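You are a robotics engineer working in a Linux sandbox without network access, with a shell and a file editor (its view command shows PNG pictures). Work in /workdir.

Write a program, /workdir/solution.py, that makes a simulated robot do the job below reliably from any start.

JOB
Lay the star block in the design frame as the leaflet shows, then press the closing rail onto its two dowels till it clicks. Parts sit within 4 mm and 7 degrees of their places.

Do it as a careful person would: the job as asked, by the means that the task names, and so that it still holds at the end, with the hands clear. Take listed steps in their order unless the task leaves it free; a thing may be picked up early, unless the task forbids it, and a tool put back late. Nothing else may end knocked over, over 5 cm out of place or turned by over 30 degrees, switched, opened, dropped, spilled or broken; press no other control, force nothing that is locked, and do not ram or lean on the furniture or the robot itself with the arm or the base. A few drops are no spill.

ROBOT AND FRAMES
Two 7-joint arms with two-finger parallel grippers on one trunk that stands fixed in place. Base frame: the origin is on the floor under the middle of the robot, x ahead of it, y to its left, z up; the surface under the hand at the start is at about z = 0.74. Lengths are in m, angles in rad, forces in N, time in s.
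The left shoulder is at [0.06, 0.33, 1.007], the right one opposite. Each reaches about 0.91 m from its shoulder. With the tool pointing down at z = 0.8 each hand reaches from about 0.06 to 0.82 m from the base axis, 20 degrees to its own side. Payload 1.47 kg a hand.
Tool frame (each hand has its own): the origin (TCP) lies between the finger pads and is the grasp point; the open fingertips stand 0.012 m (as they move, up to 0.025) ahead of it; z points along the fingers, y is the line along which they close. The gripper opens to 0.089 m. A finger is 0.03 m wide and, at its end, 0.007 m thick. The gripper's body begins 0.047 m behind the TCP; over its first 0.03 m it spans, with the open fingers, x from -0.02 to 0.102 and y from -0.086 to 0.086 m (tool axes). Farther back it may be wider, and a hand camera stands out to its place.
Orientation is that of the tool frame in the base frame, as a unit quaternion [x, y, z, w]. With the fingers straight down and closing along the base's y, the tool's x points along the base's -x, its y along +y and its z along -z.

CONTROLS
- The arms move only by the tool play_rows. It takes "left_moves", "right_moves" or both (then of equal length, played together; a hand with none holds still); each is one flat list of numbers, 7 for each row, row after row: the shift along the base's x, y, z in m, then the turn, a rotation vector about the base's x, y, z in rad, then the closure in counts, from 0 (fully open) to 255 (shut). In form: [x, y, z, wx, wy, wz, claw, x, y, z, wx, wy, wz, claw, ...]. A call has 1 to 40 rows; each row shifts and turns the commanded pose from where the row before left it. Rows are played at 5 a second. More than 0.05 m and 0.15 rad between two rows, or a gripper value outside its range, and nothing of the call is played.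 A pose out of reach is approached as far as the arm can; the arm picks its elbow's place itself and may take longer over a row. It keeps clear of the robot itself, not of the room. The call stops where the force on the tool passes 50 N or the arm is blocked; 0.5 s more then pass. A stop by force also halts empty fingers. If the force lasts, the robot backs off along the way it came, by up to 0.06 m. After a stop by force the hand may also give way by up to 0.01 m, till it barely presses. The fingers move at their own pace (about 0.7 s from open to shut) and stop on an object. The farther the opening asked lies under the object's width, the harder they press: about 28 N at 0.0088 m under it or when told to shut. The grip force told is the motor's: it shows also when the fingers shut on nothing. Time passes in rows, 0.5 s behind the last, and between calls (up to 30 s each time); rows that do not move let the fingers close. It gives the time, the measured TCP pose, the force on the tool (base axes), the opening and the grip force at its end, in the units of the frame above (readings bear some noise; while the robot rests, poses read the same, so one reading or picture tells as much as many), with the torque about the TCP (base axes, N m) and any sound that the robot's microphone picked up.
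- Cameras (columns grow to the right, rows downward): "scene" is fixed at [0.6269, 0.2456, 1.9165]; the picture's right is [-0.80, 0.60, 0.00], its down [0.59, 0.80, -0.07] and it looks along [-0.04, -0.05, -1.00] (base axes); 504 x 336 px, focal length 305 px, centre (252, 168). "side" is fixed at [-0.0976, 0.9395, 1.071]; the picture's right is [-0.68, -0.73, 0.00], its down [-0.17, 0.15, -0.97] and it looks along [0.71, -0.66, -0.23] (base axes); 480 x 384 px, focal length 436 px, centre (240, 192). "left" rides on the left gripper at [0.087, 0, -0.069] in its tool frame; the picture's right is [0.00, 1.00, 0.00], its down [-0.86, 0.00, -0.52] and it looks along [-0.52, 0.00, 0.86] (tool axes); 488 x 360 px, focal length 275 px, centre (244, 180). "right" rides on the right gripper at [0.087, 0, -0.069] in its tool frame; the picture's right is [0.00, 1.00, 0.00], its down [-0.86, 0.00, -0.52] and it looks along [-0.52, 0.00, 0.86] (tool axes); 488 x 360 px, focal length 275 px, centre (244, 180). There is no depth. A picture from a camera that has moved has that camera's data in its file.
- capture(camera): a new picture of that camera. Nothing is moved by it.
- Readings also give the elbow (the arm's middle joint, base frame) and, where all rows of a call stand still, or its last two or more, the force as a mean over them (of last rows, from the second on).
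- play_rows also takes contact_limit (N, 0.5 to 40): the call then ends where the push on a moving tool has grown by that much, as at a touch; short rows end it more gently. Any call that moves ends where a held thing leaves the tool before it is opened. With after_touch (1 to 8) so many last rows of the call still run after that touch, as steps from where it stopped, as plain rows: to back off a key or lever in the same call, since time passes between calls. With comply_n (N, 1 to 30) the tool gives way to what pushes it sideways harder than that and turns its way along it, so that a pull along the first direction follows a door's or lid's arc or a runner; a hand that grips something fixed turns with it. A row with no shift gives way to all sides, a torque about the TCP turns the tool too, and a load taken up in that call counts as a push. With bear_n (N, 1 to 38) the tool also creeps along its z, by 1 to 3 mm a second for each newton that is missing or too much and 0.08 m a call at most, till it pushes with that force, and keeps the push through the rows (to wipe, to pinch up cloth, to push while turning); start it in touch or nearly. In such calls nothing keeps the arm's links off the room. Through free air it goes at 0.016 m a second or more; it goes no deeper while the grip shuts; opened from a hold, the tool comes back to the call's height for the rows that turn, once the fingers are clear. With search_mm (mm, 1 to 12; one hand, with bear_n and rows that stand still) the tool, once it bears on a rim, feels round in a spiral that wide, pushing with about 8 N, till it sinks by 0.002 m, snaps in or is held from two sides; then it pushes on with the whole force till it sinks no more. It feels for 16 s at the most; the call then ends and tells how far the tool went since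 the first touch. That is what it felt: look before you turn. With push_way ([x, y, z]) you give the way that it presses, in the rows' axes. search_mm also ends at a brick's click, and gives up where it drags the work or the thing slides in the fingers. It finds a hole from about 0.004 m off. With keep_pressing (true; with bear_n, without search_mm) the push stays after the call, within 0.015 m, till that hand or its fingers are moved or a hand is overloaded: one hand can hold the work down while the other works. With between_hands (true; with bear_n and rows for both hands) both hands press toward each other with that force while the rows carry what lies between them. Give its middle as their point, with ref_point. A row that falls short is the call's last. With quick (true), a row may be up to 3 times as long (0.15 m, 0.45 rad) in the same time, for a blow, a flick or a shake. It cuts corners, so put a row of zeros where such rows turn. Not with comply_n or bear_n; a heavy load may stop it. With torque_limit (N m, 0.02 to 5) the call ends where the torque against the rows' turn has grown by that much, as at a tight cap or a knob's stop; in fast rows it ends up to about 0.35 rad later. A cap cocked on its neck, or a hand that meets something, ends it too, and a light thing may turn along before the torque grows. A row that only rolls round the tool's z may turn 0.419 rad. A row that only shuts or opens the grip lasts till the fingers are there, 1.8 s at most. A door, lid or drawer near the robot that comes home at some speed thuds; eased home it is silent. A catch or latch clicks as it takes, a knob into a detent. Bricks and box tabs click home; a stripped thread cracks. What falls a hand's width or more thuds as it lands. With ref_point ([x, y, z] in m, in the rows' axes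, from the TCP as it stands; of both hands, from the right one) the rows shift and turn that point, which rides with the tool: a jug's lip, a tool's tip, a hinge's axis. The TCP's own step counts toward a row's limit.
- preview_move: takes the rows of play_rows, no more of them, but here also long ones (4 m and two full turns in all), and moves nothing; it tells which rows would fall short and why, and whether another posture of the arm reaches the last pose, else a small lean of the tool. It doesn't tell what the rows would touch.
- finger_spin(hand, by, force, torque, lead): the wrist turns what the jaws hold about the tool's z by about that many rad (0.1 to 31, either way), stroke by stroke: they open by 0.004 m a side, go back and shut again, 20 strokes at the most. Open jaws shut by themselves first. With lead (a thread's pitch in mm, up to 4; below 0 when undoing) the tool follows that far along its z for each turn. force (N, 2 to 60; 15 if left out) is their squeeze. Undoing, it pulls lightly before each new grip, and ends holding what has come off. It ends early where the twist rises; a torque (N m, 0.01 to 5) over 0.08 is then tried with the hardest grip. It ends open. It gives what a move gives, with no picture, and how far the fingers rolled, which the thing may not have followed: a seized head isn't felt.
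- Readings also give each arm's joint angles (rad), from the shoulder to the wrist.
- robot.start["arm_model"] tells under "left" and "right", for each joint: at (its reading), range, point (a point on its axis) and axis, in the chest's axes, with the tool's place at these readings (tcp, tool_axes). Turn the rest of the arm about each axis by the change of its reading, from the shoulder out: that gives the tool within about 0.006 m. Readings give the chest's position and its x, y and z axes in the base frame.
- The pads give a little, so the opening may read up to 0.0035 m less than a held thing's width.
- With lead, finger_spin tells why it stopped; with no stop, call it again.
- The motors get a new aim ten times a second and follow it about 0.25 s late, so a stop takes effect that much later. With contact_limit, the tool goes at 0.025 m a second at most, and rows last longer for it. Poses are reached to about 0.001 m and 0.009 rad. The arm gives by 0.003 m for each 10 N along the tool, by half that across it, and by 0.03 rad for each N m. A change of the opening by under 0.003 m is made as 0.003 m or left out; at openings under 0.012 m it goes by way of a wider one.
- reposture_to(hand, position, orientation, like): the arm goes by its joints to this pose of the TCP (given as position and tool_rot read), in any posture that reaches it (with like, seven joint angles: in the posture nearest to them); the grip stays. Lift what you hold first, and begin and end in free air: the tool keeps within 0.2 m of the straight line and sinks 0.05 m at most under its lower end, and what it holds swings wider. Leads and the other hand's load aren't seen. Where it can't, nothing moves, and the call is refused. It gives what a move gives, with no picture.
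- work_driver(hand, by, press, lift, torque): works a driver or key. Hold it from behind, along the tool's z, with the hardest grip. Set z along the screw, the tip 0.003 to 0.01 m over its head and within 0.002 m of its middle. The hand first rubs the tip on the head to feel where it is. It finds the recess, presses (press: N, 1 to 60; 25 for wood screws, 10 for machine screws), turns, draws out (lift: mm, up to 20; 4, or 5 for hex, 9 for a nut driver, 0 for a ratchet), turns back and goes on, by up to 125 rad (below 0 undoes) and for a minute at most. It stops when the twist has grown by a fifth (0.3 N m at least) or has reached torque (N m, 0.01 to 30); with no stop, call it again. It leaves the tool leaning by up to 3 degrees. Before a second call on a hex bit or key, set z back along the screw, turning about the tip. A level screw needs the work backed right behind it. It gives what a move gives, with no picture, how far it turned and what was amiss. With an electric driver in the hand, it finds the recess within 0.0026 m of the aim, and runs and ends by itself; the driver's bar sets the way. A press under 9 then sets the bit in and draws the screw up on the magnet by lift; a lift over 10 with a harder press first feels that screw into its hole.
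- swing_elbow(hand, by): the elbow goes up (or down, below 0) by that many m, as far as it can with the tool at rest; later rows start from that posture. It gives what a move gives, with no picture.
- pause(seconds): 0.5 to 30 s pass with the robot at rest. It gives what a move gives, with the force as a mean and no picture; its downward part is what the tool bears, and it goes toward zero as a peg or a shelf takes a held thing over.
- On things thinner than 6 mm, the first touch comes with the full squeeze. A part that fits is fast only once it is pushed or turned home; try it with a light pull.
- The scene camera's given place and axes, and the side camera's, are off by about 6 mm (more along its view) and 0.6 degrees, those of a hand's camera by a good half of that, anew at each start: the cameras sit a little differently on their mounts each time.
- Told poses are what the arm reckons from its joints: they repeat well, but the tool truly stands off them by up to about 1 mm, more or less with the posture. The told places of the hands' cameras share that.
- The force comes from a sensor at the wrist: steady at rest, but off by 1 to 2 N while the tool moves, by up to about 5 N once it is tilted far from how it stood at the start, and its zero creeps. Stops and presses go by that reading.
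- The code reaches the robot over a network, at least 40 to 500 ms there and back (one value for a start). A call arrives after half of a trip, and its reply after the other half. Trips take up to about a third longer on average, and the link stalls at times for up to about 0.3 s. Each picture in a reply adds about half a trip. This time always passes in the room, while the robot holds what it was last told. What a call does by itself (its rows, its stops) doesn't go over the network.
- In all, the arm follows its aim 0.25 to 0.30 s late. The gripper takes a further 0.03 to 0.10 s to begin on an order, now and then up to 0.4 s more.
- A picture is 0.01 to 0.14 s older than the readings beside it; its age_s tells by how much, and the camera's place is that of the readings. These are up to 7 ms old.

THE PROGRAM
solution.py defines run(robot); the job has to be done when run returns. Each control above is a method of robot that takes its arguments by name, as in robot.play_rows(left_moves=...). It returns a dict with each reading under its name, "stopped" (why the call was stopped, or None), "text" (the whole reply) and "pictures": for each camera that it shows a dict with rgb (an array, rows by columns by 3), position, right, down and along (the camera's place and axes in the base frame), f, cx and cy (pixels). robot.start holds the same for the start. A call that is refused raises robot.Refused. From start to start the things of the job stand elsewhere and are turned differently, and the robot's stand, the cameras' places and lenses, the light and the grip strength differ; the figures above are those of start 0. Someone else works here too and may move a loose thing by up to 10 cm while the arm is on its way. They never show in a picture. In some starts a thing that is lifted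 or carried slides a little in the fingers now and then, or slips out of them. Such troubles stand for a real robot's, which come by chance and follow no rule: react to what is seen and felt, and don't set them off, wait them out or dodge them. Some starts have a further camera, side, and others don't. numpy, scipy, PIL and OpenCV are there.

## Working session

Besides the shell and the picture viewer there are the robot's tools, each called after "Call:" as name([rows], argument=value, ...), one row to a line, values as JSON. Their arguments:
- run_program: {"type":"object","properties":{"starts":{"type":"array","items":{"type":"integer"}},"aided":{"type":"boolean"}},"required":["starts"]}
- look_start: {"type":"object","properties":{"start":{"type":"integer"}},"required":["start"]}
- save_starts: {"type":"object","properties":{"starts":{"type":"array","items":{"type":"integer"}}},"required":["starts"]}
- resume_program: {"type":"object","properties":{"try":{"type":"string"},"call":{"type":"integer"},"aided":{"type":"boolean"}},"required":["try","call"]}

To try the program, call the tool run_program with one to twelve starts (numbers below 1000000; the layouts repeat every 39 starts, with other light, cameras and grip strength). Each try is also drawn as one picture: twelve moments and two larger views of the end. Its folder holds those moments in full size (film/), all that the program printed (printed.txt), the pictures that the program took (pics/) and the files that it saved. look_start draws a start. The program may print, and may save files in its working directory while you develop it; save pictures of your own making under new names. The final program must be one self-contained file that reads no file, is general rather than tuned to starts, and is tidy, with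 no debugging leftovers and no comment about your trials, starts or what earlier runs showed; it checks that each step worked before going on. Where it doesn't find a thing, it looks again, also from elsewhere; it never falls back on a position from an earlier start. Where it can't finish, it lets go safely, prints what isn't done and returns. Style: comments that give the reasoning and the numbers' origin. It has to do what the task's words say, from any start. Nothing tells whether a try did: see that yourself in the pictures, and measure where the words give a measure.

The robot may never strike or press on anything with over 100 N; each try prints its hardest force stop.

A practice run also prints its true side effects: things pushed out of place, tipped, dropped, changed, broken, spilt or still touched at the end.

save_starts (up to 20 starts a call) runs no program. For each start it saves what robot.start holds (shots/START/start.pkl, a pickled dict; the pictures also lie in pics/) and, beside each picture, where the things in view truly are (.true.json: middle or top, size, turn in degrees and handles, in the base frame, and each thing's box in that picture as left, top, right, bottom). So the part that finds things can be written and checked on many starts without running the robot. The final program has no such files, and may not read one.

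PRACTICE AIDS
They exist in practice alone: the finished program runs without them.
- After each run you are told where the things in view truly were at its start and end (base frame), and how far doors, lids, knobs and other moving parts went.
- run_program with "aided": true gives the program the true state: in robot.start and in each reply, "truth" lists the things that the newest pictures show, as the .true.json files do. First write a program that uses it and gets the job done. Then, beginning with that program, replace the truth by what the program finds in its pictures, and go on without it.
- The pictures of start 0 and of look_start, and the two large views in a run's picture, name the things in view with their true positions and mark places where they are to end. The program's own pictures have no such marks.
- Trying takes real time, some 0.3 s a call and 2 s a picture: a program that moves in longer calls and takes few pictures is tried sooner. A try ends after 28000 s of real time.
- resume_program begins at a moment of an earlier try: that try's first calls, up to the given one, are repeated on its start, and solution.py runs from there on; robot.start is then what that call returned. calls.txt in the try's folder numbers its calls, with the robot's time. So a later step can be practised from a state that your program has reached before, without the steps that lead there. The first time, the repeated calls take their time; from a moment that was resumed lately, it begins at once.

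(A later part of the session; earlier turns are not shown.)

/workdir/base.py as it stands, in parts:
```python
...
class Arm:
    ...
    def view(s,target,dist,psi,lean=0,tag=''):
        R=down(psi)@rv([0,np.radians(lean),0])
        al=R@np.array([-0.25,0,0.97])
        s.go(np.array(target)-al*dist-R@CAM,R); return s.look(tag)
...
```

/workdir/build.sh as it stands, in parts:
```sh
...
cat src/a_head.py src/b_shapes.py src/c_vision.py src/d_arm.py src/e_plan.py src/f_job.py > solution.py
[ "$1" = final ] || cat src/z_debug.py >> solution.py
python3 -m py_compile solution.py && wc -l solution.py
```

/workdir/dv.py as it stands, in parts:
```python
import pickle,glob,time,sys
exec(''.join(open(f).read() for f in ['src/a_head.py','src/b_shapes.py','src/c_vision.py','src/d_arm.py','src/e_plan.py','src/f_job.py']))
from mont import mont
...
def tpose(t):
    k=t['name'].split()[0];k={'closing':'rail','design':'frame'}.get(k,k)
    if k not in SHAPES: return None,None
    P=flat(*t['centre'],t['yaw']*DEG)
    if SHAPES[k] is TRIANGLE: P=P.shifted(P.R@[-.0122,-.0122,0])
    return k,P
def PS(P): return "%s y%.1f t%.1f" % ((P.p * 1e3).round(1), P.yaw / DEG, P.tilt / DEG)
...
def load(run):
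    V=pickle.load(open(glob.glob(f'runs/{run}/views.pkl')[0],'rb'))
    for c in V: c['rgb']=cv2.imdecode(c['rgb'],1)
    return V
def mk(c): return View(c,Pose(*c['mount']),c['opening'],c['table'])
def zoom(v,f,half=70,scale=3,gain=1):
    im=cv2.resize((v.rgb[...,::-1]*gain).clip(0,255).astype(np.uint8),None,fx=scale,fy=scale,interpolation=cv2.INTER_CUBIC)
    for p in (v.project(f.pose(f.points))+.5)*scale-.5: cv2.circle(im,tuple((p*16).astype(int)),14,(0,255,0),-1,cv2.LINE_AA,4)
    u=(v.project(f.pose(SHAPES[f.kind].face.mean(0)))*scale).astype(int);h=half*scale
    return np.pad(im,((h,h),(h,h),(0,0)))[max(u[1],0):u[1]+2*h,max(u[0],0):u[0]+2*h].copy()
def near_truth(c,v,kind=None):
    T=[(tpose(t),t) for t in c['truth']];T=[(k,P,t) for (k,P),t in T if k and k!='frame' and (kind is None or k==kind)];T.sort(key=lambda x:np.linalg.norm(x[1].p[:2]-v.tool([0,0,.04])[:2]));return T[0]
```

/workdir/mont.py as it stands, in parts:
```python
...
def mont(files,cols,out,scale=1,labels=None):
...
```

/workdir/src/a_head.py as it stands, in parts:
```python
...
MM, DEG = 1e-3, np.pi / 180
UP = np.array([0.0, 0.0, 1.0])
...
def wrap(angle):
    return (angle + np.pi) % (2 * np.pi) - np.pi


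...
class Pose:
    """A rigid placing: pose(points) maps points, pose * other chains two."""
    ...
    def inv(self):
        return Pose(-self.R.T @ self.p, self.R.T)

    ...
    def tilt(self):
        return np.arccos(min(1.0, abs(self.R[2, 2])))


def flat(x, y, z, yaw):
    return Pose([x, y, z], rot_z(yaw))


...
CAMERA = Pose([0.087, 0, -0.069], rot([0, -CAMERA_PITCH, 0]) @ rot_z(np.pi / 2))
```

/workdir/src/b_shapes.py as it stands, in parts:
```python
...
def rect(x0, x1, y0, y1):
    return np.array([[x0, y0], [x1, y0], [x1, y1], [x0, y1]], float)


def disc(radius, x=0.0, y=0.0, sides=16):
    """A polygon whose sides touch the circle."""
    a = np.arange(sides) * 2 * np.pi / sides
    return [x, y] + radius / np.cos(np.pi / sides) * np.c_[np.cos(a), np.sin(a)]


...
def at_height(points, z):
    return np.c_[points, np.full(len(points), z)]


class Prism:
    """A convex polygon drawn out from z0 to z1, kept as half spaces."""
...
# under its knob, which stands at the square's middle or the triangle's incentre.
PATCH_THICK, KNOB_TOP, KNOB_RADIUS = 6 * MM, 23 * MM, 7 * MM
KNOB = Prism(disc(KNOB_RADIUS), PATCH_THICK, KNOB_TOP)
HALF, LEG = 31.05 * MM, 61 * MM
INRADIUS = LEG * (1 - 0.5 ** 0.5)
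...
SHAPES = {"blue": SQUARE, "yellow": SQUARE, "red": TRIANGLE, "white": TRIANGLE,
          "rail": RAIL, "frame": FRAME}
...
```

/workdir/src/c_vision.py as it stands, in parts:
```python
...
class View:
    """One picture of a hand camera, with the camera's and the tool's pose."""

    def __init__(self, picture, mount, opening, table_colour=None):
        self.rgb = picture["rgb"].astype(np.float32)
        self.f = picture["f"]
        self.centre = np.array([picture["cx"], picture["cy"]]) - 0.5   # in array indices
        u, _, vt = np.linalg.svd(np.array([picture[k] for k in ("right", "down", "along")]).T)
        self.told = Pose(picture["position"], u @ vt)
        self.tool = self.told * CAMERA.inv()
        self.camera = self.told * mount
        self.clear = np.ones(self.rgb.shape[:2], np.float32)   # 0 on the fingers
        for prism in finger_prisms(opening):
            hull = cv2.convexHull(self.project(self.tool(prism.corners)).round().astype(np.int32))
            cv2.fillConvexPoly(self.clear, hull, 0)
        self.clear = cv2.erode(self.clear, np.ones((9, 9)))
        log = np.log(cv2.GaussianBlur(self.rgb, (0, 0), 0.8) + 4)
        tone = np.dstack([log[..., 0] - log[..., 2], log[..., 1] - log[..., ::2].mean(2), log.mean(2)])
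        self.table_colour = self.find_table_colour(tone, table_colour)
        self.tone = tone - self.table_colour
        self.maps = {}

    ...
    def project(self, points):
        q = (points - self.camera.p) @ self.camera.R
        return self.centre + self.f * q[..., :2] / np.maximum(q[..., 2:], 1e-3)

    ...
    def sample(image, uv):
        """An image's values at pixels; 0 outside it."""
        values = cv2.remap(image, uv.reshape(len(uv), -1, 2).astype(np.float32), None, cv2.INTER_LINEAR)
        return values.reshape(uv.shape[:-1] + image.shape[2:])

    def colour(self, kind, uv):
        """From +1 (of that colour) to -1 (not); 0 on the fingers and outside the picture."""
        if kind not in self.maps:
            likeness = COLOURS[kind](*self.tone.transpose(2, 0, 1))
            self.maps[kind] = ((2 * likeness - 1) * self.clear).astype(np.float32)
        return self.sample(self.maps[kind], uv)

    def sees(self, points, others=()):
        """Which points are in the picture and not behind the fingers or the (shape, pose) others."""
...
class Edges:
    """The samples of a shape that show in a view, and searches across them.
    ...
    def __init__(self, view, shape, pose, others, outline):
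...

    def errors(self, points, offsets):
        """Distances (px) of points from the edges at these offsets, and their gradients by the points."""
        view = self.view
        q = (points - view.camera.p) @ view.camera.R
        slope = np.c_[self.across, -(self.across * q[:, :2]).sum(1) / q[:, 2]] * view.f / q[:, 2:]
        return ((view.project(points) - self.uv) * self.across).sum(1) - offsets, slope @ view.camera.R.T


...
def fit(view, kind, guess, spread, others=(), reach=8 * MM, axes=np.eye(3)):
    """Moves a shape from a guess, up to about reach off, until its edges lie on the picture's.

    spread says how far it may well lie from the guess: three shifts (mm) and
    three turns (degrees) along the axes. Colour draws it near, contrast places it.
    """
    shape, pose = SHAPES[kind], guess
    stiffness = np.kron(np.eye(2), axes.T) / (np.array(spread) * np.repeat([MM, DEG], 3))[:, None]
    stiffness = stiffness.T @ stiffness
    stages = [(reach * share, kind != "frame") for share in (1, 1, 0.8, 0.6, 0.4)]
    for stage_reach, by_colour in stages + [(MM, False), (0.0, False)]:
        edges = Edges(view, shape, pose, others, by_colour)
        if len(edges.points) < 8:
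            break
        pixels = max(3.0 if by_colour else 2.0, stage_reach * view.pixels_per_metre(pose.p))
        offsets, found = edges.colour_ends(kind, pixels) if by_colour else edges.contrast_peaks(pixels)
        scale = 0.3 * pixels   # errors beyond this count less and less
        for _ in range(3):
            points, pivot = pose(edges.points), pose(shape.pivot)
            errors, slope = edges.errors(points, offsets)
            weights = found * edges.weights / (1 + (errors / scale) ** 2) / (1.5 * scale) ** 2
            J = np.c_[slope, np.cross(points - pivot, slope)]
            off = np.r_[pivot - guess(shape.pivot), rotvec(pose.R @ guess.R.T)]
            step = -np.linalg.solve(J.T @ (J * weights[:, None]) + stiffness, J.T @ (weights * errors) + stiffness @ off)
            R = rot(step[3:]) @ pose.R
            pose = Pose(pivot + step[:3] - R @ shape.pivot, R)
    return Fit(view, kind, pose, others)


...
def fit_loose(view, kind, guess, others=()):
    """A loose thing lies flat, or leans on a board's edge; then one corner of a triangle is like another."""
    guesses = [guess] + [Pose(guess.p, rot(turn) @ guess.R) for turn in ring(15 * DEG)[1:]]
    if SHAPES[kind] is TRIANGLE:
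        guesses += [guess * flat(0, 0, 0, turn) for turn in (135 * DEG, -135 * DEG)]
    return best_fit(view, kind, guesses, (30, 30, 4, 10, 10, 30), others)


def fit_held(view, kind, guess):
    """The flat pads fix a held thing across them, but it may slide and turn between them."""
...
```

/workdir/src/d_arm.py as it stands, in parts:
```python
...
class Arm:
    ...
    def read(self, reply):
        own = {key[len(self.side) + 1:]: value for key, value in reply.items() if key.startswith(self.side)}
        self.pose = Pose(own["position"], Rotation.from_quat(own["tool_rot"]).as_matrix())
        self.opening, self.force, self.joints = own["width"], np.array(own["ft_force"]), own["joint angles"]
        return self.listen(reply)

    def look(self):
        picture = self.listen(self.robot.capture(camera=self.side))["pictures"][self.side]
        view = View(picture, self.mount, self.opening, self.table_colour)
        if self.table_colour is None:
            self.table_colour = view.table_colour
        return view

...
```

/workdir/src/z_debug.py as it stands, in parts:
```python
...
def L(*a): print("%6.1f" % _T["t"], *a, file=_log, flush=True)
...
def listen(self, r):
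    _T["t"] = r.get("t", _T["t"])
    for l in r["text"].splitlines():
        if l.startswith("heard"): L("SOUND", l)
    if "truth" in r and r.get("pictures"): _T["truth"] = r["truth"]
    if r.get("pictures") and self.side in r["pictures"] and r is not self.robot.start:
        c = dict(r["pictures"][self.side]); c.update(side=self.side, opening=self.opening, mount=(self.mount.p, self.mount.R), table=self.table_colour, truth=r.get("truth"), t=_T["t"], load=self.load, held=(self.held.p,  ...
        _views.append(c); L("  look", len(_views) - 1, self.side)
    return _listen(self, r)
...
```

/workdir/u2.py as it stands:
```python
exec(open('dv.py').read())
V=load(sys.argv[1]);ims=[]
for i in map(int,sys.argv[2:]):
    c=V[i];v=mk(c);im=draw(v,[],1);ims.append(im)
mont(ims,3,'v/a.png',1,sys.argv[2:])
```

View /workdir/v/a.png

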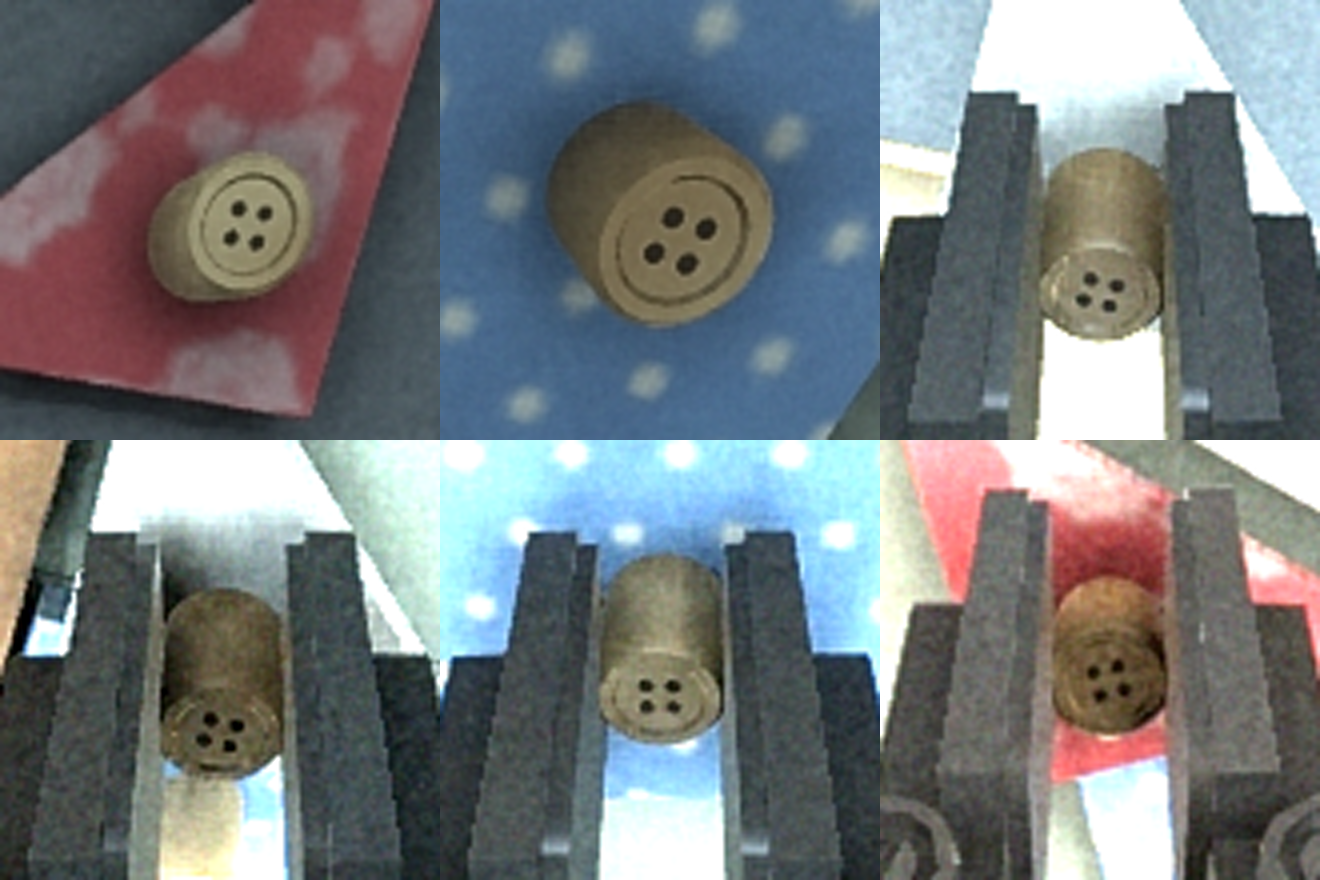

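```bash
cd /workdir && cat > u5.py <<'E'
exec(open('dv.py').read())
acc={}
for run in('010_start1','010_start14'):
  for c in load(run):
    v=mk(c)
    if np.abs(c['mount'][0]).max()==0: continue
    T=[(tpose(t),t) for t in c['truth']]
    for (k,P),t in T:
        if k in(None,'frame','rail') or t.get('tilt') or not .738<t['foot_top_z'][0]<.76: continue
        P=flat(*P.p[:2],t['foot_top_z'][0],P.yaw);sh=SHAPES[k]
        if np.linalg.norm(P.p-v.camera.p)>.17 or v.sees(P(sh.face)).mean()<.85 or len(acc.get(k,[]))>25: continue
        f=fit(v,k,P,(5,5,.5,.1,.1,10),reach=4*MM)
        if f.score<1.5: continue
        g=np.dstack(np.meshgrid(*[np.arange(-100,101)*.1*MM]*2,indexing='ij'))
        uv=v.project(f.pose(at_height(g.reshape(-1,2),.0225))).reshape(g.shape)
        acc.setdefault(k,[]).append(v.sample(v.rgb,uv))
ims=[]
for k in acc:
    m=np.mean(acc[k],0);ims.append(cv2.resize((m[...,::-1]*1.4).clip(0,255).astype(np.uint8),None,fx=1.6,fy=1.6));L=m.sum(2)
    print(k,len(acc[k]),[((np.array(np.unravel_index(q.argmin(),q.shape))+[i,j]-100)*.1).round(1).tolist() for i in(68,100) for j in(68,100) for q in[L[i:i+32,j:j+32]]])
mont(ims,4,'v/a.png')
E
python3 u5.py
```

```text
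blue 26 [[-1.6, -1.4], [-1.6, 1.4], [1.2, -1.4], [1.1, 1.4]]
white 26 [[-1.4, -1.5], [-1.4, 1.4], [1.5, -1.4], [1.4, 1.3]]
red 26 [[-1.2, -0.9], [-1.3, 1.7], [1.6, -1.2], [1.5, 1.8]]
yellow 26 [[-1.5, -1.3], [-1.5, 1.5], [1.3, -1.3], [1.3, 1.5]]
```

View /workdir/v/a.png

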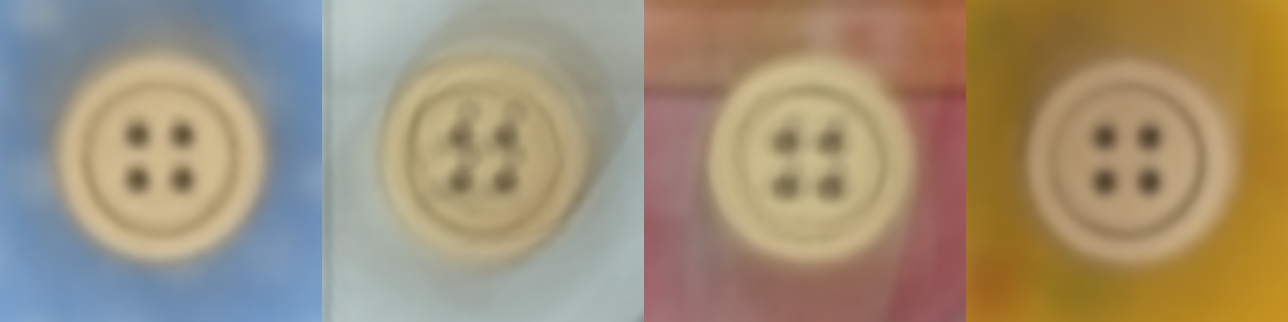

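```bash
cd /workdir && python3 - <<'E'
s=open('src/b_shapes.py').read()
s=s.replace('''PATCH_THICK, KNOB_TOP, KNOB_RADIUS = 6 * MM, 23 * MM, 7 * MM
KNOB = Prism(disc(KNOB_RADIUS), PATCH_THICK, KNOB_TOP)
''','''PATCH_THICK, KNOB_TOP, KNOB_RADIUS = 6 * MM, 22.3 * MM, 6.7 * MM
KNOB = Prism(disc(KNOB_RADIUS), PATCH_THICK, KNOB_TOP)
# The knob's top is a button: four dark holes in a ring of plain wood.
BUTTON_HOLES, BUTTON_RING = rect(-1.4 * MM, 1.4 * MM, -1.4 * MM, 1.4 * MM), disc(3.5 * MM, sides=8)
''')
open('src/b_shapes.py','w').write(s)
s=open('src/c_vision.py').read()
s=s.replace('''    def __init__(self, picture, mount, opening, table_colour=None):
''','''    def __init__(self, picture, tool, mount, opening, table_colour):
''').replace('''        self.tool = self.told * CAMERA.inv()
        self.camera = self.told * mount
''','''        self.tool, self.camera = tool, self.told * mount
''')
s=s.replace('''    def errors(self, points, offsets):''','''    def add_button(self, pose, offsets, found):
        """The button's middle, where it shows within 4 mm, counts as two strong samples. It settles the tilt."""
        places = np.mgrid[-4:4.1:0.2, -4:4.1:0.2].reshape(2, -1).T * MM
        holes, wood = (self.view.sample(self.view.tone, self.view.project(
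            pose(at_height(places, KNOB_TOP)[:, None] + at_height(marks, 0))))[..., 2]
            for marks in (BUTTON_HOLES, BUTTON_RING))
        darker = wood.min(1) - holes.mean(1)
        middle, seen = pose(KNOB_TOP * UP), pose(np.r_[places[darker.argmax()], KNOB_TOP])
        self.points, self.across = np.r_[self.points, [KNOB_TOP * UP] * 2], np.r_[self.across, np.eye(2)]
        self.uv, self.weights = np.r_[self.uv, [self.view.project(middle)] * 2], np.r_[self.weights, 10, 10]
        return np.r_[offsets, self.view.project(seen) - self.uv[-1]], np.r_[found, [darker.max() > 0.12] * 2]

    def errors(self, points, offsets):''')
s=s.replace('''        scale = 0.3 * pixels ''','''        if KNOB in shape.prisms:
            offsets, found = edges.add_button(pose, offsets, found)
        scale = 0.3 * pixels ''')
open('src/c_vision.py','w').write(s)
s=open('src/d_arm.py').read()
s=s.replace("View(picture, self.mount,","View(picture, self.pose, self.mount,")
open('src/d_arm.py','w').write(s)
s=open('src/z_debug.py').read()
s=s.replace("c.update(side=self.side,","c.update(side=self.side, tool=(self.pose.p, self.pose.R),")
open('src/z_debug.py','w').write(s)
s=open('dv.py').read()
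s=s.replace("def mk(c): return View(c,Pose(*c['mount']),c['opening'],c['table'])","""def mk(c):
    v=View(c,Pose(),Pose(*c['mount']),c['opening'],c['table']) if 'tool' not in c else None
    return View(c,Pose(*c['tool']) if 'tool' in c else v.told*CAMERA.inv(),Pose(*c['mount']),c['opening'],c['table'])""")
s=s.replace("v=View(c,Pose(),Pose(*c['mount']),c['opening'],c['table']) if 'tool' not in c else None","v=type('x',(),{'told':Pose(c['position'],np.array([c[k] for k in('right','down','along')]).T)})")
open('dv.py','w').write(s)
E
cat > u6.py <<'E'
exec(open('dv.py').read())
# button height: regress offset of the button against view angle in flat fits made without it
orig=Edges.add_button;Edges.add_button=lambda s,p,o,f:(o,f);R=[]
for run in('010_start1','010_start14'):
  for c in load(run)[::2]:
    v=mk(c)
    if np.abs(c['mount'][0]).max()==0: continue
    T=[(tpose(t),t) for t in c['truth']]
    for (k,P),t in T:
        if k not in('blue','yellow','red') or t.get('tilt') or not .738<t['foot_top_z'][0]<.76: continue
        P=flat(*P.p[:2],t['foot_top_z'][0],P.yaw);sh=SHAPES[k]
        if v.sees(P(sh.face)).mean()<.85: continue
        f=fit(v,k,P,(5,5,2,.1,.1,10),reach=4*MM)
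        if f.score<1.5: continue
        e=Edges(v,sh,f.pose,(),False);o,ok=orig(e,f.pose,[],[]);d=v.project(f.pose([0,0,KNOB_TOP+MM]))-v.project(f.pose([0,0,KNOB_TOP]))
        R.append((np.linalg.norm(P.p-v.camera.p),ok[0],*o,*d,k=='red'))
R=np.array(R)
for a,b in((0,.13),(.13,.17),(.17,.22),(.22,.3),(.3,1)):
    m=(R[:,0]>a)&(R[:,0]<b);g=m&(R[:,1]>0)
    if g.sum(): print(a,m.sum(),g.sum(),'dz',(R[g,2:4]*R[g,4:6]).sum()/(R[g,4:6]**2).sum(),'rms px',R[g,2:4].std(0),np.median(np.abs(R[g,2:4]),0))
E
python3 u6.py
```

```text
0 5 5 dz -0.6853155446494941 rms px [0.855 0.422] [0.86  0.356]
0.13 86 86 dz -1.2229609691892678 rms px [1.494 0.962] [0.493 0.446]
0.17 99 99 dz -1.6174480915417113 rms px [1.641 1.194] [0.462 0.49 ]
0.22 210 140 dz -1.1869396263751946 rms px [1.161 0.534] [0.334 0.335]
0.3 60 6 dz -0.28883394374495586 rms px [0.278 0.321] [0.288 0.229]
```

```bash
cd /workdir && python3 - <<'E'
s=open('u6.py').read()
s=s.replace("        R.append(","        if ok[0] and np.hypot(*o)>1.8 and len(ims)<12: ims.append(zoom(v,f,55,3));print(f,o,t['foot_top_z'])\n        R.append(").replace(";R=[]",";R=[];ims=[]")
s+='''    g&=np.hypot(R[:,2],R[:,3])<1.8
    if g.sum(): print('   inliers',g.sum(),'dz',(R[g,2:4]*R[g,4:6]).sum()/(R[g,4:6]**2).sum(),R[g,2:4].mean(0),R[g,2:4].std(0))
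mont(ims,4,'v/a.png')
'''
open('u6.py','w').write(s)
E
python3 u6.py
```

```text
red [617.9 153.  763.1] y-1.4 t0.0 sup 0.77 out 0.90 col 0.99 mark 0.97 share 1.00 n 115 [-2.238 -0.652] [0.759, 0.782]
red [616.2 158.  755.2] y-1.3 t0.0 sup 0.69 out 0.85 col 0.95 mark 1.00 share 1.00 n 107 [ 0.492 -3.016] [0.759, 0.782]
red [622.9 151.8 762.1] y-1.1 t0.0 sup 0.80 out 1.00 col 0.99 mark 1.00 share 1.00 n 84 [-1.186 -1.369] [0.759, 0.782]
red [622.9 151.9 762.3] y-1.1 t0.0 sup 0.81 out 0.94 col 0.99 mark 1.00 share 1.00 n 84 [-1.344 -1.61 ] [0.759, 0.782]
blue [636.1 100.9 758.9] y89.6 t0.0 sup 0.67 out 0.88 col 0.92 mark 1.00 share 0.98 n 101 [-1.046 -1.494] [0.759, 0.782]
red [620.5 150.9 761.9] y-0.9 t0.0 sup 0.81 out 1.00 col 0.99 mark 0.99 share 1.00 n 83 [-1.898 -0.01 ] [0.759, 0.782]
blue [632.2 101.4 760.2] y89.3 t0.0 sup 0.84 out 0.86 col 0.94 mark 1.00 share 1.00 n 78 [-0.5   -2.111] [0.759, 0.782]
red [583.6 218.  762.8] y89.3 t0.0 sup 0.71 out 0.90 col 0.99 mark 0.48 share 1.00 n 87 [ 2.229 -1.447] [0.759, 0.782]
blue [632.  101.6 760.1] y89.3 t0.0 sup 0.82 out 0.88 col 0.95 mark 1.00 share 1.00 n 78 [-0.047 -1.886] [0.759, 0.782]
red [620.6 151.1 762.7] y-1.0 t0.0 sup 0.73 out 0.88 col 0.98 mark 0.99 share 1.00 n 96 [ 2.762 -1.17 ] [0.759, 0.782]
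red [583.5 218.2 763.1] y88.9 t0.0 sup 0.75 out 0.89 col 0.98 mark 0.96 share 1.00 n 84 [ 2.467 -0.442] [0.759, 0.782]
red [584.  216.9 761.6] y89.4 t0.0 sup 0.85 out 0.87 col 0.99 mark 0.37 share 0.97 n 69 [1.005 1.585] [0.759, 0.782]
0 5 5 dz -0.6853155446494941 rms px [0.855 0.422] [0.86  0.356]
   inliers 5 dz -0.6853155446494941 [-0.445 -0.226] [0.855 0.422]
0.13 86 86 dz -1.2229609691892678 rms px [1.494 0.962] [0.493 0.446]
   inliers 68 dz -0.6245254485638551 [ 0.174 -0.175] [0.689 0.512]
0.17 99 99 dz -1.6174480915417113 rms px [1.641 1.194] [0.462 0.49 ]
   inliers 73 dz -0.6157847999546792 [ 0.074 -0.154] [0.548 0.439]
0.22 210 140 dz -1.1869396263751946 rms px [1.161 0.534] [0.334 0.335]
   inliers 132 dz -0.755965977792304 [-0.08  -0.027] [0.547 0.463]
0.3 60 6 dz -0.28883394374495586 rms px [0.278 0.321] [0.288 0.229]
   inliers 6 dz -0.28883394374495586 [0.036 0.194] [0.278 0.321]
```

View /workdir/v/a.png

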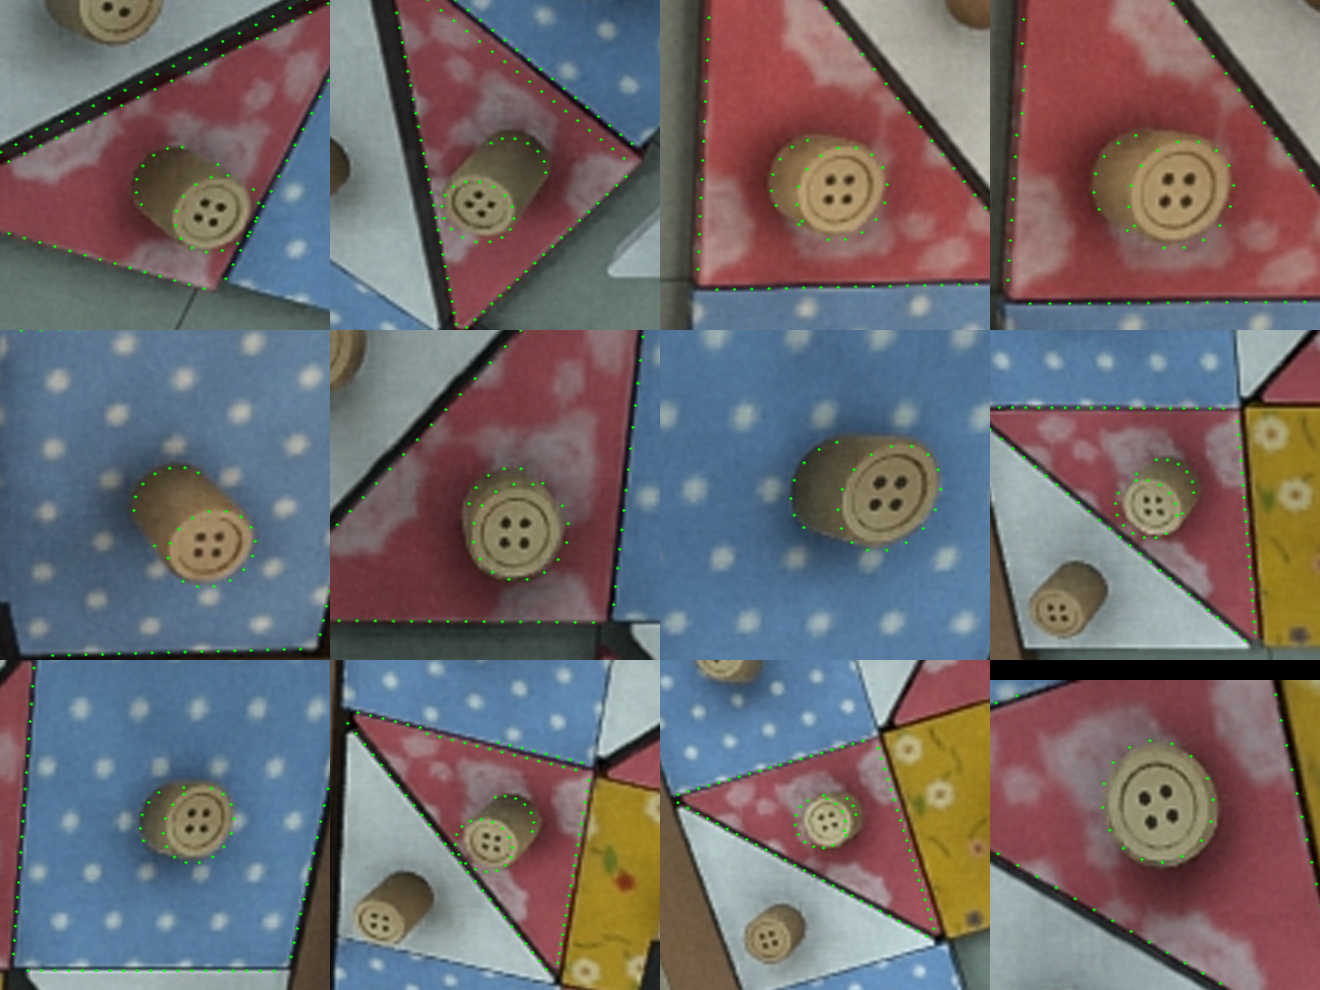

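```bash
cd /workdir && sed -i 's/22.3 \* MM, 6.7/22 * MM, 6.7/' src/b_shapes.py && cat > u7.py <<'E'
exec(open('dv.py').read())
if 'nob' in sys.argv: Edges.add_button=lambda s,p,o,f:(o,f)
H={};Lo={};bad=[]
for run in [a for a in sys.argv[1:] if a!='nob']:
  for i,c in enumerate(load(run)):
    v=mk(c)
    if np.abs(c['mount'][0]).max()==0 or not c['truth']: continue
    if c['load'] and c['opening']>.01:
        try: k,P,t=near_truth(c,v,c['load'])
        except IndexError: continue
        f=fit_held(v,k,v.tool*Pose(*c['held']));top=f.pose(np.concatenate([p.corners for p in SHAPES[k].prisms]))[:,2]
        e=[f.pose.tilt/DEG-t['tilt'],wrap((f.pose.yaw-P.yaw)*SHAPES[k].symmetry)/SHAPES[k].symmetry/DEG,(top.min()-t['foot_top_z'][0])*1e3,*(f.pose.p-P.p)[:2]*1e3,f.score,f.colour]
        H.setdefault(k,[]).append(e)
        if abs(e[0])>3 or abs(e[1])>2 or f.score<1.2: print(run,i,f,'true',PS(P),t['tilt']);bad.append(zoom(v,f,110,2,1.5))
    elif .02<c['opening']<.04 and v.tool.p[2]<.9:
        k,P,t=near_truth(c,v)
        if t['foot_top_z'][0]>.755 or np.linalg.norm(P.p-v.tool.p)>.14 or k=='rail': continue
        f=fit_loose(v,k,flat(*P.p[:2],.745,P.yaw))
        e=[f.pose.tilt/DEG-t['tilt'],wrap((f.pose.yaw-P.yaw)*SHAPES[k].symmetry)/SHAPES[k].symmetry/DEG,(f.pose(at_height(SHAPES[k].outline,0))[:,2].min()-t['foot_top_z'][0])*1e3,*(f.pose.p-P.p)[:2]*1e3,f.score,f.colour]
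        Lo.setdefault(k,[]).append(e)
for n,D in(('held',H),('loose',Lo)):
    for k,A in D.items(): A=np.array(A);print(n,k,len(A),'mean',A.mean(0).round(1),'sd',A.std(0).round(1),'min',A[:,5:].min(0))
if bad: mont(bad[:12],4,'v/a.png',.8)
E
python3 u7.py 010_start1 010_start14 nob | tail -9; echo; python3 u7.py 010_start1 010_start14
```

```text
held blue 35 mean [-0.1  0.1  1.4 -0.5  0.3  1.8  0.9] sd [0.6 0.4 0.5 0.9 0.4 0.  0. ] min [1.621 0.913]
held white 57 mean [-0.8 -0.1  2.8  0.2  0.1  1.8  0.9] sd [2.1 0.7 2.1 1.3 1.1 0.1 0.1] min [1.467 0.44 ]
held red 51 mean [-0.2 -0.1  2.7  1.3  0.6  1.7  1. ] sd [1.6 0.6 2.1 1.4 1.  0.1 0. ] min [1.389 0.917]
held yellow 6 mean [ 0.  -0.   1.3 -0.4  0.1  1.8  0.9] sd [0.3 0.4 0.3 0.5 0.5 0.  0. ] min [1.78  0.871]
held rail 23 mean [-0.7  0.   1.5  0.1  0.2  2.   1. ] sd [0.9 0.3 0.7 0.3 0.2 0.  0. ] min [1.896 0.984]
loose blue 20 mean [ 2.  -0.2  0.6 -0.3  0.4  1.8  0.9] sd [3.6 0.7 1.2 1.2 0.5 0.2 0. ] min [1.273 0.912]
loose white 34 mean [ 1.9  0.   0.8 -0.6  0.3  1.9  1. ] sd [2.2 0.4 2.6 1.3 1.1 0.1 0. ] min [1.411 0.957]
loose red 17 mean [1.1 0.1 0.6 0.9 0.2 1.9 1. ] sd [1.  0.4 1.2 1.  0.9 0.1 0. ] min [1.685 0.975]
loose yellow 4 mean [ 0.4  0.   1.  -0.6  0.5  1.8  0.9] sd [0.2 0.3 0.3 0.4 0.3 0.  0. ] min [1.829 0.896]

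010_start1 30 white [644.3 177.6 796.2] y179.3 t0.7 sup 0.81 out 0.92 col 0.78 mark 0.96 share 0.40 n 46 true [645.2 178.2 806. ] y180.0 t0.0 4
010_start1 32 white [643.9 179.7 773.2] y-178.9 t7.0 sup 0.81 out 0.92 col 0.75 mark 0.87 share 0.41 n 46 true [645.8 179.6 782. ] y-178.0 t0.0 11
010_start1 33 white [644.2 179.7 771. ] y-178.8 t5.7 sup 0.83 out 0.89 col 0.74 mark 0.89 share 0.42 n 46 true [645.8 179.6 780. ] y-178.0 t0.0 9
010_start14 132 red [598.4  80.6 792.8] y177.2 t2.6 sup 0.49 out 0.78 col 1.00 mark 1.00 share 0.29 n 62 true [595.6  77.8 797. ] y178.0 t0.0 6
held blue 35 mean [ 0.   0.1  1.3 -0.5  0.4  1.7  0.9] sd [0.5 0.4 0.4 0.9 0.4 0.1 0. ] min [1.618 0.913]
held white 57 mean [-0.5 -0.1  2.3  0.2  0.1  1.8  0.9] sd [1.1 0.5 1.2 1.3 1.  0.1 0.1] min [1.472 0.456]
held red 51 mean [-0.2 -0.   2.2  1.1  0.5  1.7  1. ] sd [0.7 0.5 1.6 1.3 1.  0.1 0. ] min [1.269 0.971]
held yellow 6 mean [ 0.2  0.   1.2 -0.4  0.1  1.8  0.9] sd [0.3 0.4 0.3 0.5 0.5 0.  0. ] min [1.77  0.871]
held rail 23 mean [-0.7  0.   1.5  0.1  0.2  2.   1. ] sd [0.9 0.3 0.7 0.3 0.2 0.  0. ] min [1.896 0.984]
loose blue 20 mean [ 1.  -0.1  0.9 -0.5  0.3  1.7  0.9] sd [2.6 0.5 1.  1.  0.4 0.2 0. ] min [1.275 0.911]
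loose white 34 mean [ 0.8  0.   1.6 -0.6  0.3  1.9  1. ] sd [0.9 0.3 1.  1.2 1.1 0.1 0. ] min [1.536 0.98 ]
loose red 17 mean [0.8 0.1 0.8 0.9 0.3 1.9 1. ] sd [0.6 0.4 0.8 1.  0.8 0.1 0. ] min [1.754 0.975]
loose yellow 4 mean [ 0.5  0.1  0.9 -0.6  0.5  1.8  0.9] sd [0.1 0.3 0.2 0.4 0.3 0.  0. ] min [1.813 0.897]
```

```bash
cd /workdir && sed -i 's/31.05 \* MM, 61 \* MM/31.1 * MM, 61.3 * MM/' src/b_shapes.py && grep -E "SETBACK|^ *[0-9.]+ (LAY|PICK|SURVEY)" runs/010_start1/log.txt | cut -c1-150 | sed -n 5,70p; python3 u2.py 010_start1 0 1 2 13 20 4
```

```text
 105.9 PICK blue left cost 0.1 pitch 5 twist -0>36 slant 0 [706.4 352.2 749.4] y76.7 t1.0 to [633.4 100.9 759.5] y89.2 t0.0
 125.3 LAY 2 white loose rrwrrrwwwy
 134.1 PICK white left cost 0.4 pitch 15 twist 57>-61 slant 0 [490.3 -98.  750.6] y-92.7 t4.4 to [647.6 177.9 759.5] y179.2 t0.0
 161.8 SETBACK the white part is not seen to lie in its place
 164.6 LAY 3 red loose rrwrrwyrbw
 172.6 PICK red right cost 0.2 pitch 25 twist 52>34 slant 0 [ 631.  -238.   749.4] y-14.2 t1.3 to [620.9 151.9 759.5] y-0.8 t0.0
 194.6 LAY 4 red loose rwrrwybwr
 203.7 PICK red left cost 0.1 pitch 15 twist -30>27 slant 0 [ 573.3 -125.1  747.9] y3.4 t2.3 to [584.8 216.4 759.5] y89.2 t0.0
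 224.4 LAY 5 white loose rwrrybww
 228.1 PICK white left cost 0.3 pitch 15 twist -42>-66 slant 0 [654.8 -16.7 750.4] y-86.9 t0.9 to [558.8 243.1 759.5] y-90.8 t0.0
 249.4 LAY 6 white loose rwrrybw
 253.7 PICK white left cost 0.2 pitch 15 twist 76>-21 slant 0 [598.8 -16.1 749.6] y178.1 t0.9 to [583.1  88.4 759.5] y89.2 t0.0
 266.8 SETBACK the part is not where it should be in the fingers
 286.6 LAY 3 red loose rwrybwbrr
 296.7 PICK red right cost 0.3 pitch 25 twist 33>34 slant 0 [620.4 152.1 766.1] y-1.4 t1.6 to [620.9 151.9 759.5] y-0.8 t0.0
 316.3 LAY 6 white loose rwrybwbr
 333.0 PICK white right cost 0.3 pitch 15 twist 71>-70 slant 0 [294.4 -84.7 741.3] y-123.2 t0.4 to [583.1  88.4 759.5] y89.2 t0.0
 338.7 SETBACK the fingers met something on their way to the white part
 350.8 LAY 6 white loose rryrbwb
 354.8 SETBACK no white part is to be seen within reach
 371.7 SURVEY frame [570.1 165.8 759.5] y-0.8 t0.0 leaflet [769.4 181.1 740.5] y-0.8 t0.0 ybrbwwrr
 399.1 LAY 6 white loose yrbwwrbr
 409.4 PICK white right cost 0.4 pitch 15 twist 26>51 slant 0 [281.6 121.1 742.3] y89.8 t1.4 to [583.1  88.4 759.5] y89.2 t0.0
 432.6 LAY 7 red loose yrwrbbr
 450.5 PICK red right cost 0.5 pitch 35 twist -20>-28 slant 0 [775.3 -81.5 742.3] y-105.6 t1.0 to [557.1 115.2 759.5] y-90.8 t0.0
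 472.5 LAY 8 yellow loose yrwbb
 479.6 PICK yellow left cost 0.0 pitch 5 twist -12>17 slant 0 [584.9 463.3 749.1] y2.3 t0.7 to [570.9 165.8 759.5] y-0.8 t0.0
 499.1 LAY 9 blue loose rwbb
 504.7 PICK blue left cost 0.0 pitch 5 twist -14>27 slant 0 [337.  187.5 741.3] y34.1 t1.3 to [508.5 230.6 759.5] y89.2 t0.0
 524.5 LAY 10 blue loose rw
 524.5 SETBACK no blue part is to be seen within reach
 540.5 SURVEY frame [570.1 165.8 759.5] y-0.8 t0.0 leaflet [769.4 181.1 740.5] y-0.8 t0.0 brw
 567.8 LAY 7 red loose brwrr
 573.1 PICK red left cost 0.3 pitch 15 twist -52>-53 slant 0 [553.9 116.3 760.4] y-90.2 t2.0 to [557.1 115.2 759.5] y-90.8 t0.0
 591.9 LAY 10 blue loose brwr
 595.0 SETBACK no blue part is to be seen within reach
 611.8 SURVEY frame [569.1 165.7 759. ] y-90.2 t0.0 leaflet [670.5  22.3 740. ] y-90.2 t0.0 brwrbrw
 641.2 LAY 1 blue loose rrwbbrw
 644.5 PICK blue left cost 0.0 pitch 5 twist -3>12 slant 0 [507.3 230.6 760.5] y-1.0 t0.6 to [505.3 103.7 759. ] y-0.1 t0.0
 647.2 SETBACK the blue part has moved
 654.1 LAY 1 blue loose rwbbrrw
 657.6 PICK blue left cost 0.0 pitch 5 twist 42>-33 slant 0 [507.2 230.7 760.7] y-0.9 t0.2 to [505.3 103.7 759. ] y-90.1 t0.0
 690.9 SETBACK the blue part does not go into its place
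 710.7 LAY 1 blue loose rwrbbrw
 714.6 PICK white left cost 4.4 pitch 25 twist -36>-56 slant 0 [556.9 243.7 761.1] y-90.7 t1.1 to [775.7 453.  740. ] y-90.8 t0.0
 734.1 LAY 1 blue loose wrbbrwr
 737.6 PICK red left cost 7.0 pitch 15 twist -94>72 slant 0 [583.9 217.5 760.3] y88.9 t3.5 to [724.3 353.7 740. ] y-90.8 t0.0
 751.1 SETBACK stopped in row 23 (left hand): the held thing left the tool; the commanded pose is now the measured one
 758.1 LAY 1 blue loose wbwrbrr
 762.7 PICK blue left cost 0.0 pitch 5 twist 15>56 slant 0 [368.1 407.8 740.8] y-0.5 t0.9 to [506.8 102.7 759. ] y-0.8 t0.0
 782.0 LAY 6 white loose wwrbrr
 787.4 PICK white left cost 0.4 pitch 15 twist -63>21 slant 0 [292.6 -85.  740.6] y-123.4 t4.1 to [494.3 153.  759. ] y-0.8 t0.0
 802.0 SETBACK the part is not where it should be in the fingers
 820.3 LAY 6 white loose wrrrwb
 827.7 SETBACK the left hand fell short of its aim
 830.7 SETBACK the left hand fell short of its aim
 833.4 LAY 6 white loose wrrwbr
 843.4 PICK white left cost 0.8 pitch 25 twist -26>97 slant 0 [773.9 454.2 742.2] y-90.8 t1.2 to [492.3 153.2 759. ] y-0.7 t0.0
 865.3 LAY 7 red loose brrr
 873.1 PICK red right cost 0.1 pitch 15 twist -16>-4 slant 0 [387.9  81.  742.5] y170.8 t1.8 to [519.  179.3 759. ] y179.3 t0.0
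 886.2 SETBACK the design frame is not where it was
 891.1 SETBACK the right hand fell short of its aim
 894.9 SETBACK the right hand fell short of its aim
 898.9 SETBACK the right hand fell short of its aim
 902.9 SETBACK the right hand fell short of its aim
 906.9 SETBACK the right hand fell short of its aim
```

View /workdir/v/a.png

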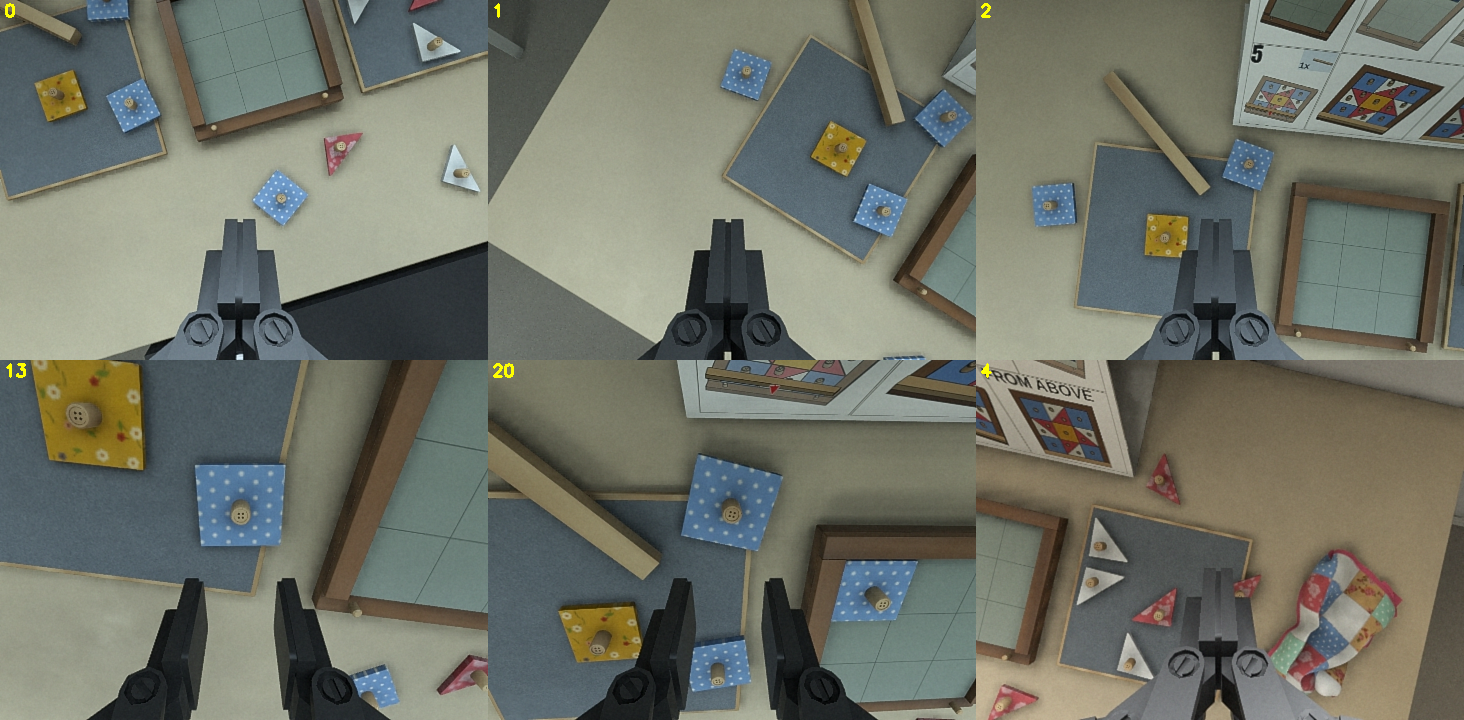

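```bash
cd /workdir && cat > u8.py <<'E'
exec(open('dv.py').read())
V=load(sys.argv[1]);ims=[];k=sys.argv[2]
for i in map(int,sys.argv[3:]):
    c=V[i];v=mk(c);v.colour(k,np.zeros((1,2)));ims.append(np.dstack([((v.maps[k]+1)*127).astype(np.uint8)]*3));print(i,v.table_colour)
    t=v.tone;ims.append(np.dstack([(t[...,2]+1.5)*120,(t[...,1]+.2)*600,(t[...,0]+.9)*200]).clip(0,255).astype(np.uint8))
mont(ims,4,'v/a.png',.75)
E
python3 u8.py 010_start1 blue 0 13 2 20; python3 - <<'E'
exec(open('/workdir/dv.py').read())
V=load('010_start1')
for i,pts in((13,{'blue':(215,125),'board':(100,160),'board2':(170,60),'felt':(440,150),'table':(100,270)}),(0,{'blue':(270,190),'board':(60,150),'felt':(250,50),'table':(100,250)})):
    v=mk(V[i])
    for n,(x,y) in pts.items(): print(i,n,np.median(v.tone[y-5:y+6,x-5:x+6].reshape(-1,3),0))
E
```

```text
0 [0.21  0.078 4.641]
13 [0.21  0.078 4.641]
2 [0.168 0.088 4.768]
20 [0.169 0.088 4.733]
13 blue [-0.804 -0.03   0.159]
13 board [-0.439 -0.038 -0.076]
13 board2 [-0.424 -0.031 -0.166]
13 felt [-0.321  0.032  0.149]
13 table [-0.119 -0.008  0.404]
0 blue [-0.773 -0.05   0.41 ]
0 board [-0.436 -0.039  0.003]
0 felt [-0.314  0.027  0.209]
0 table [-0.109 -0.008  0.494]
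```

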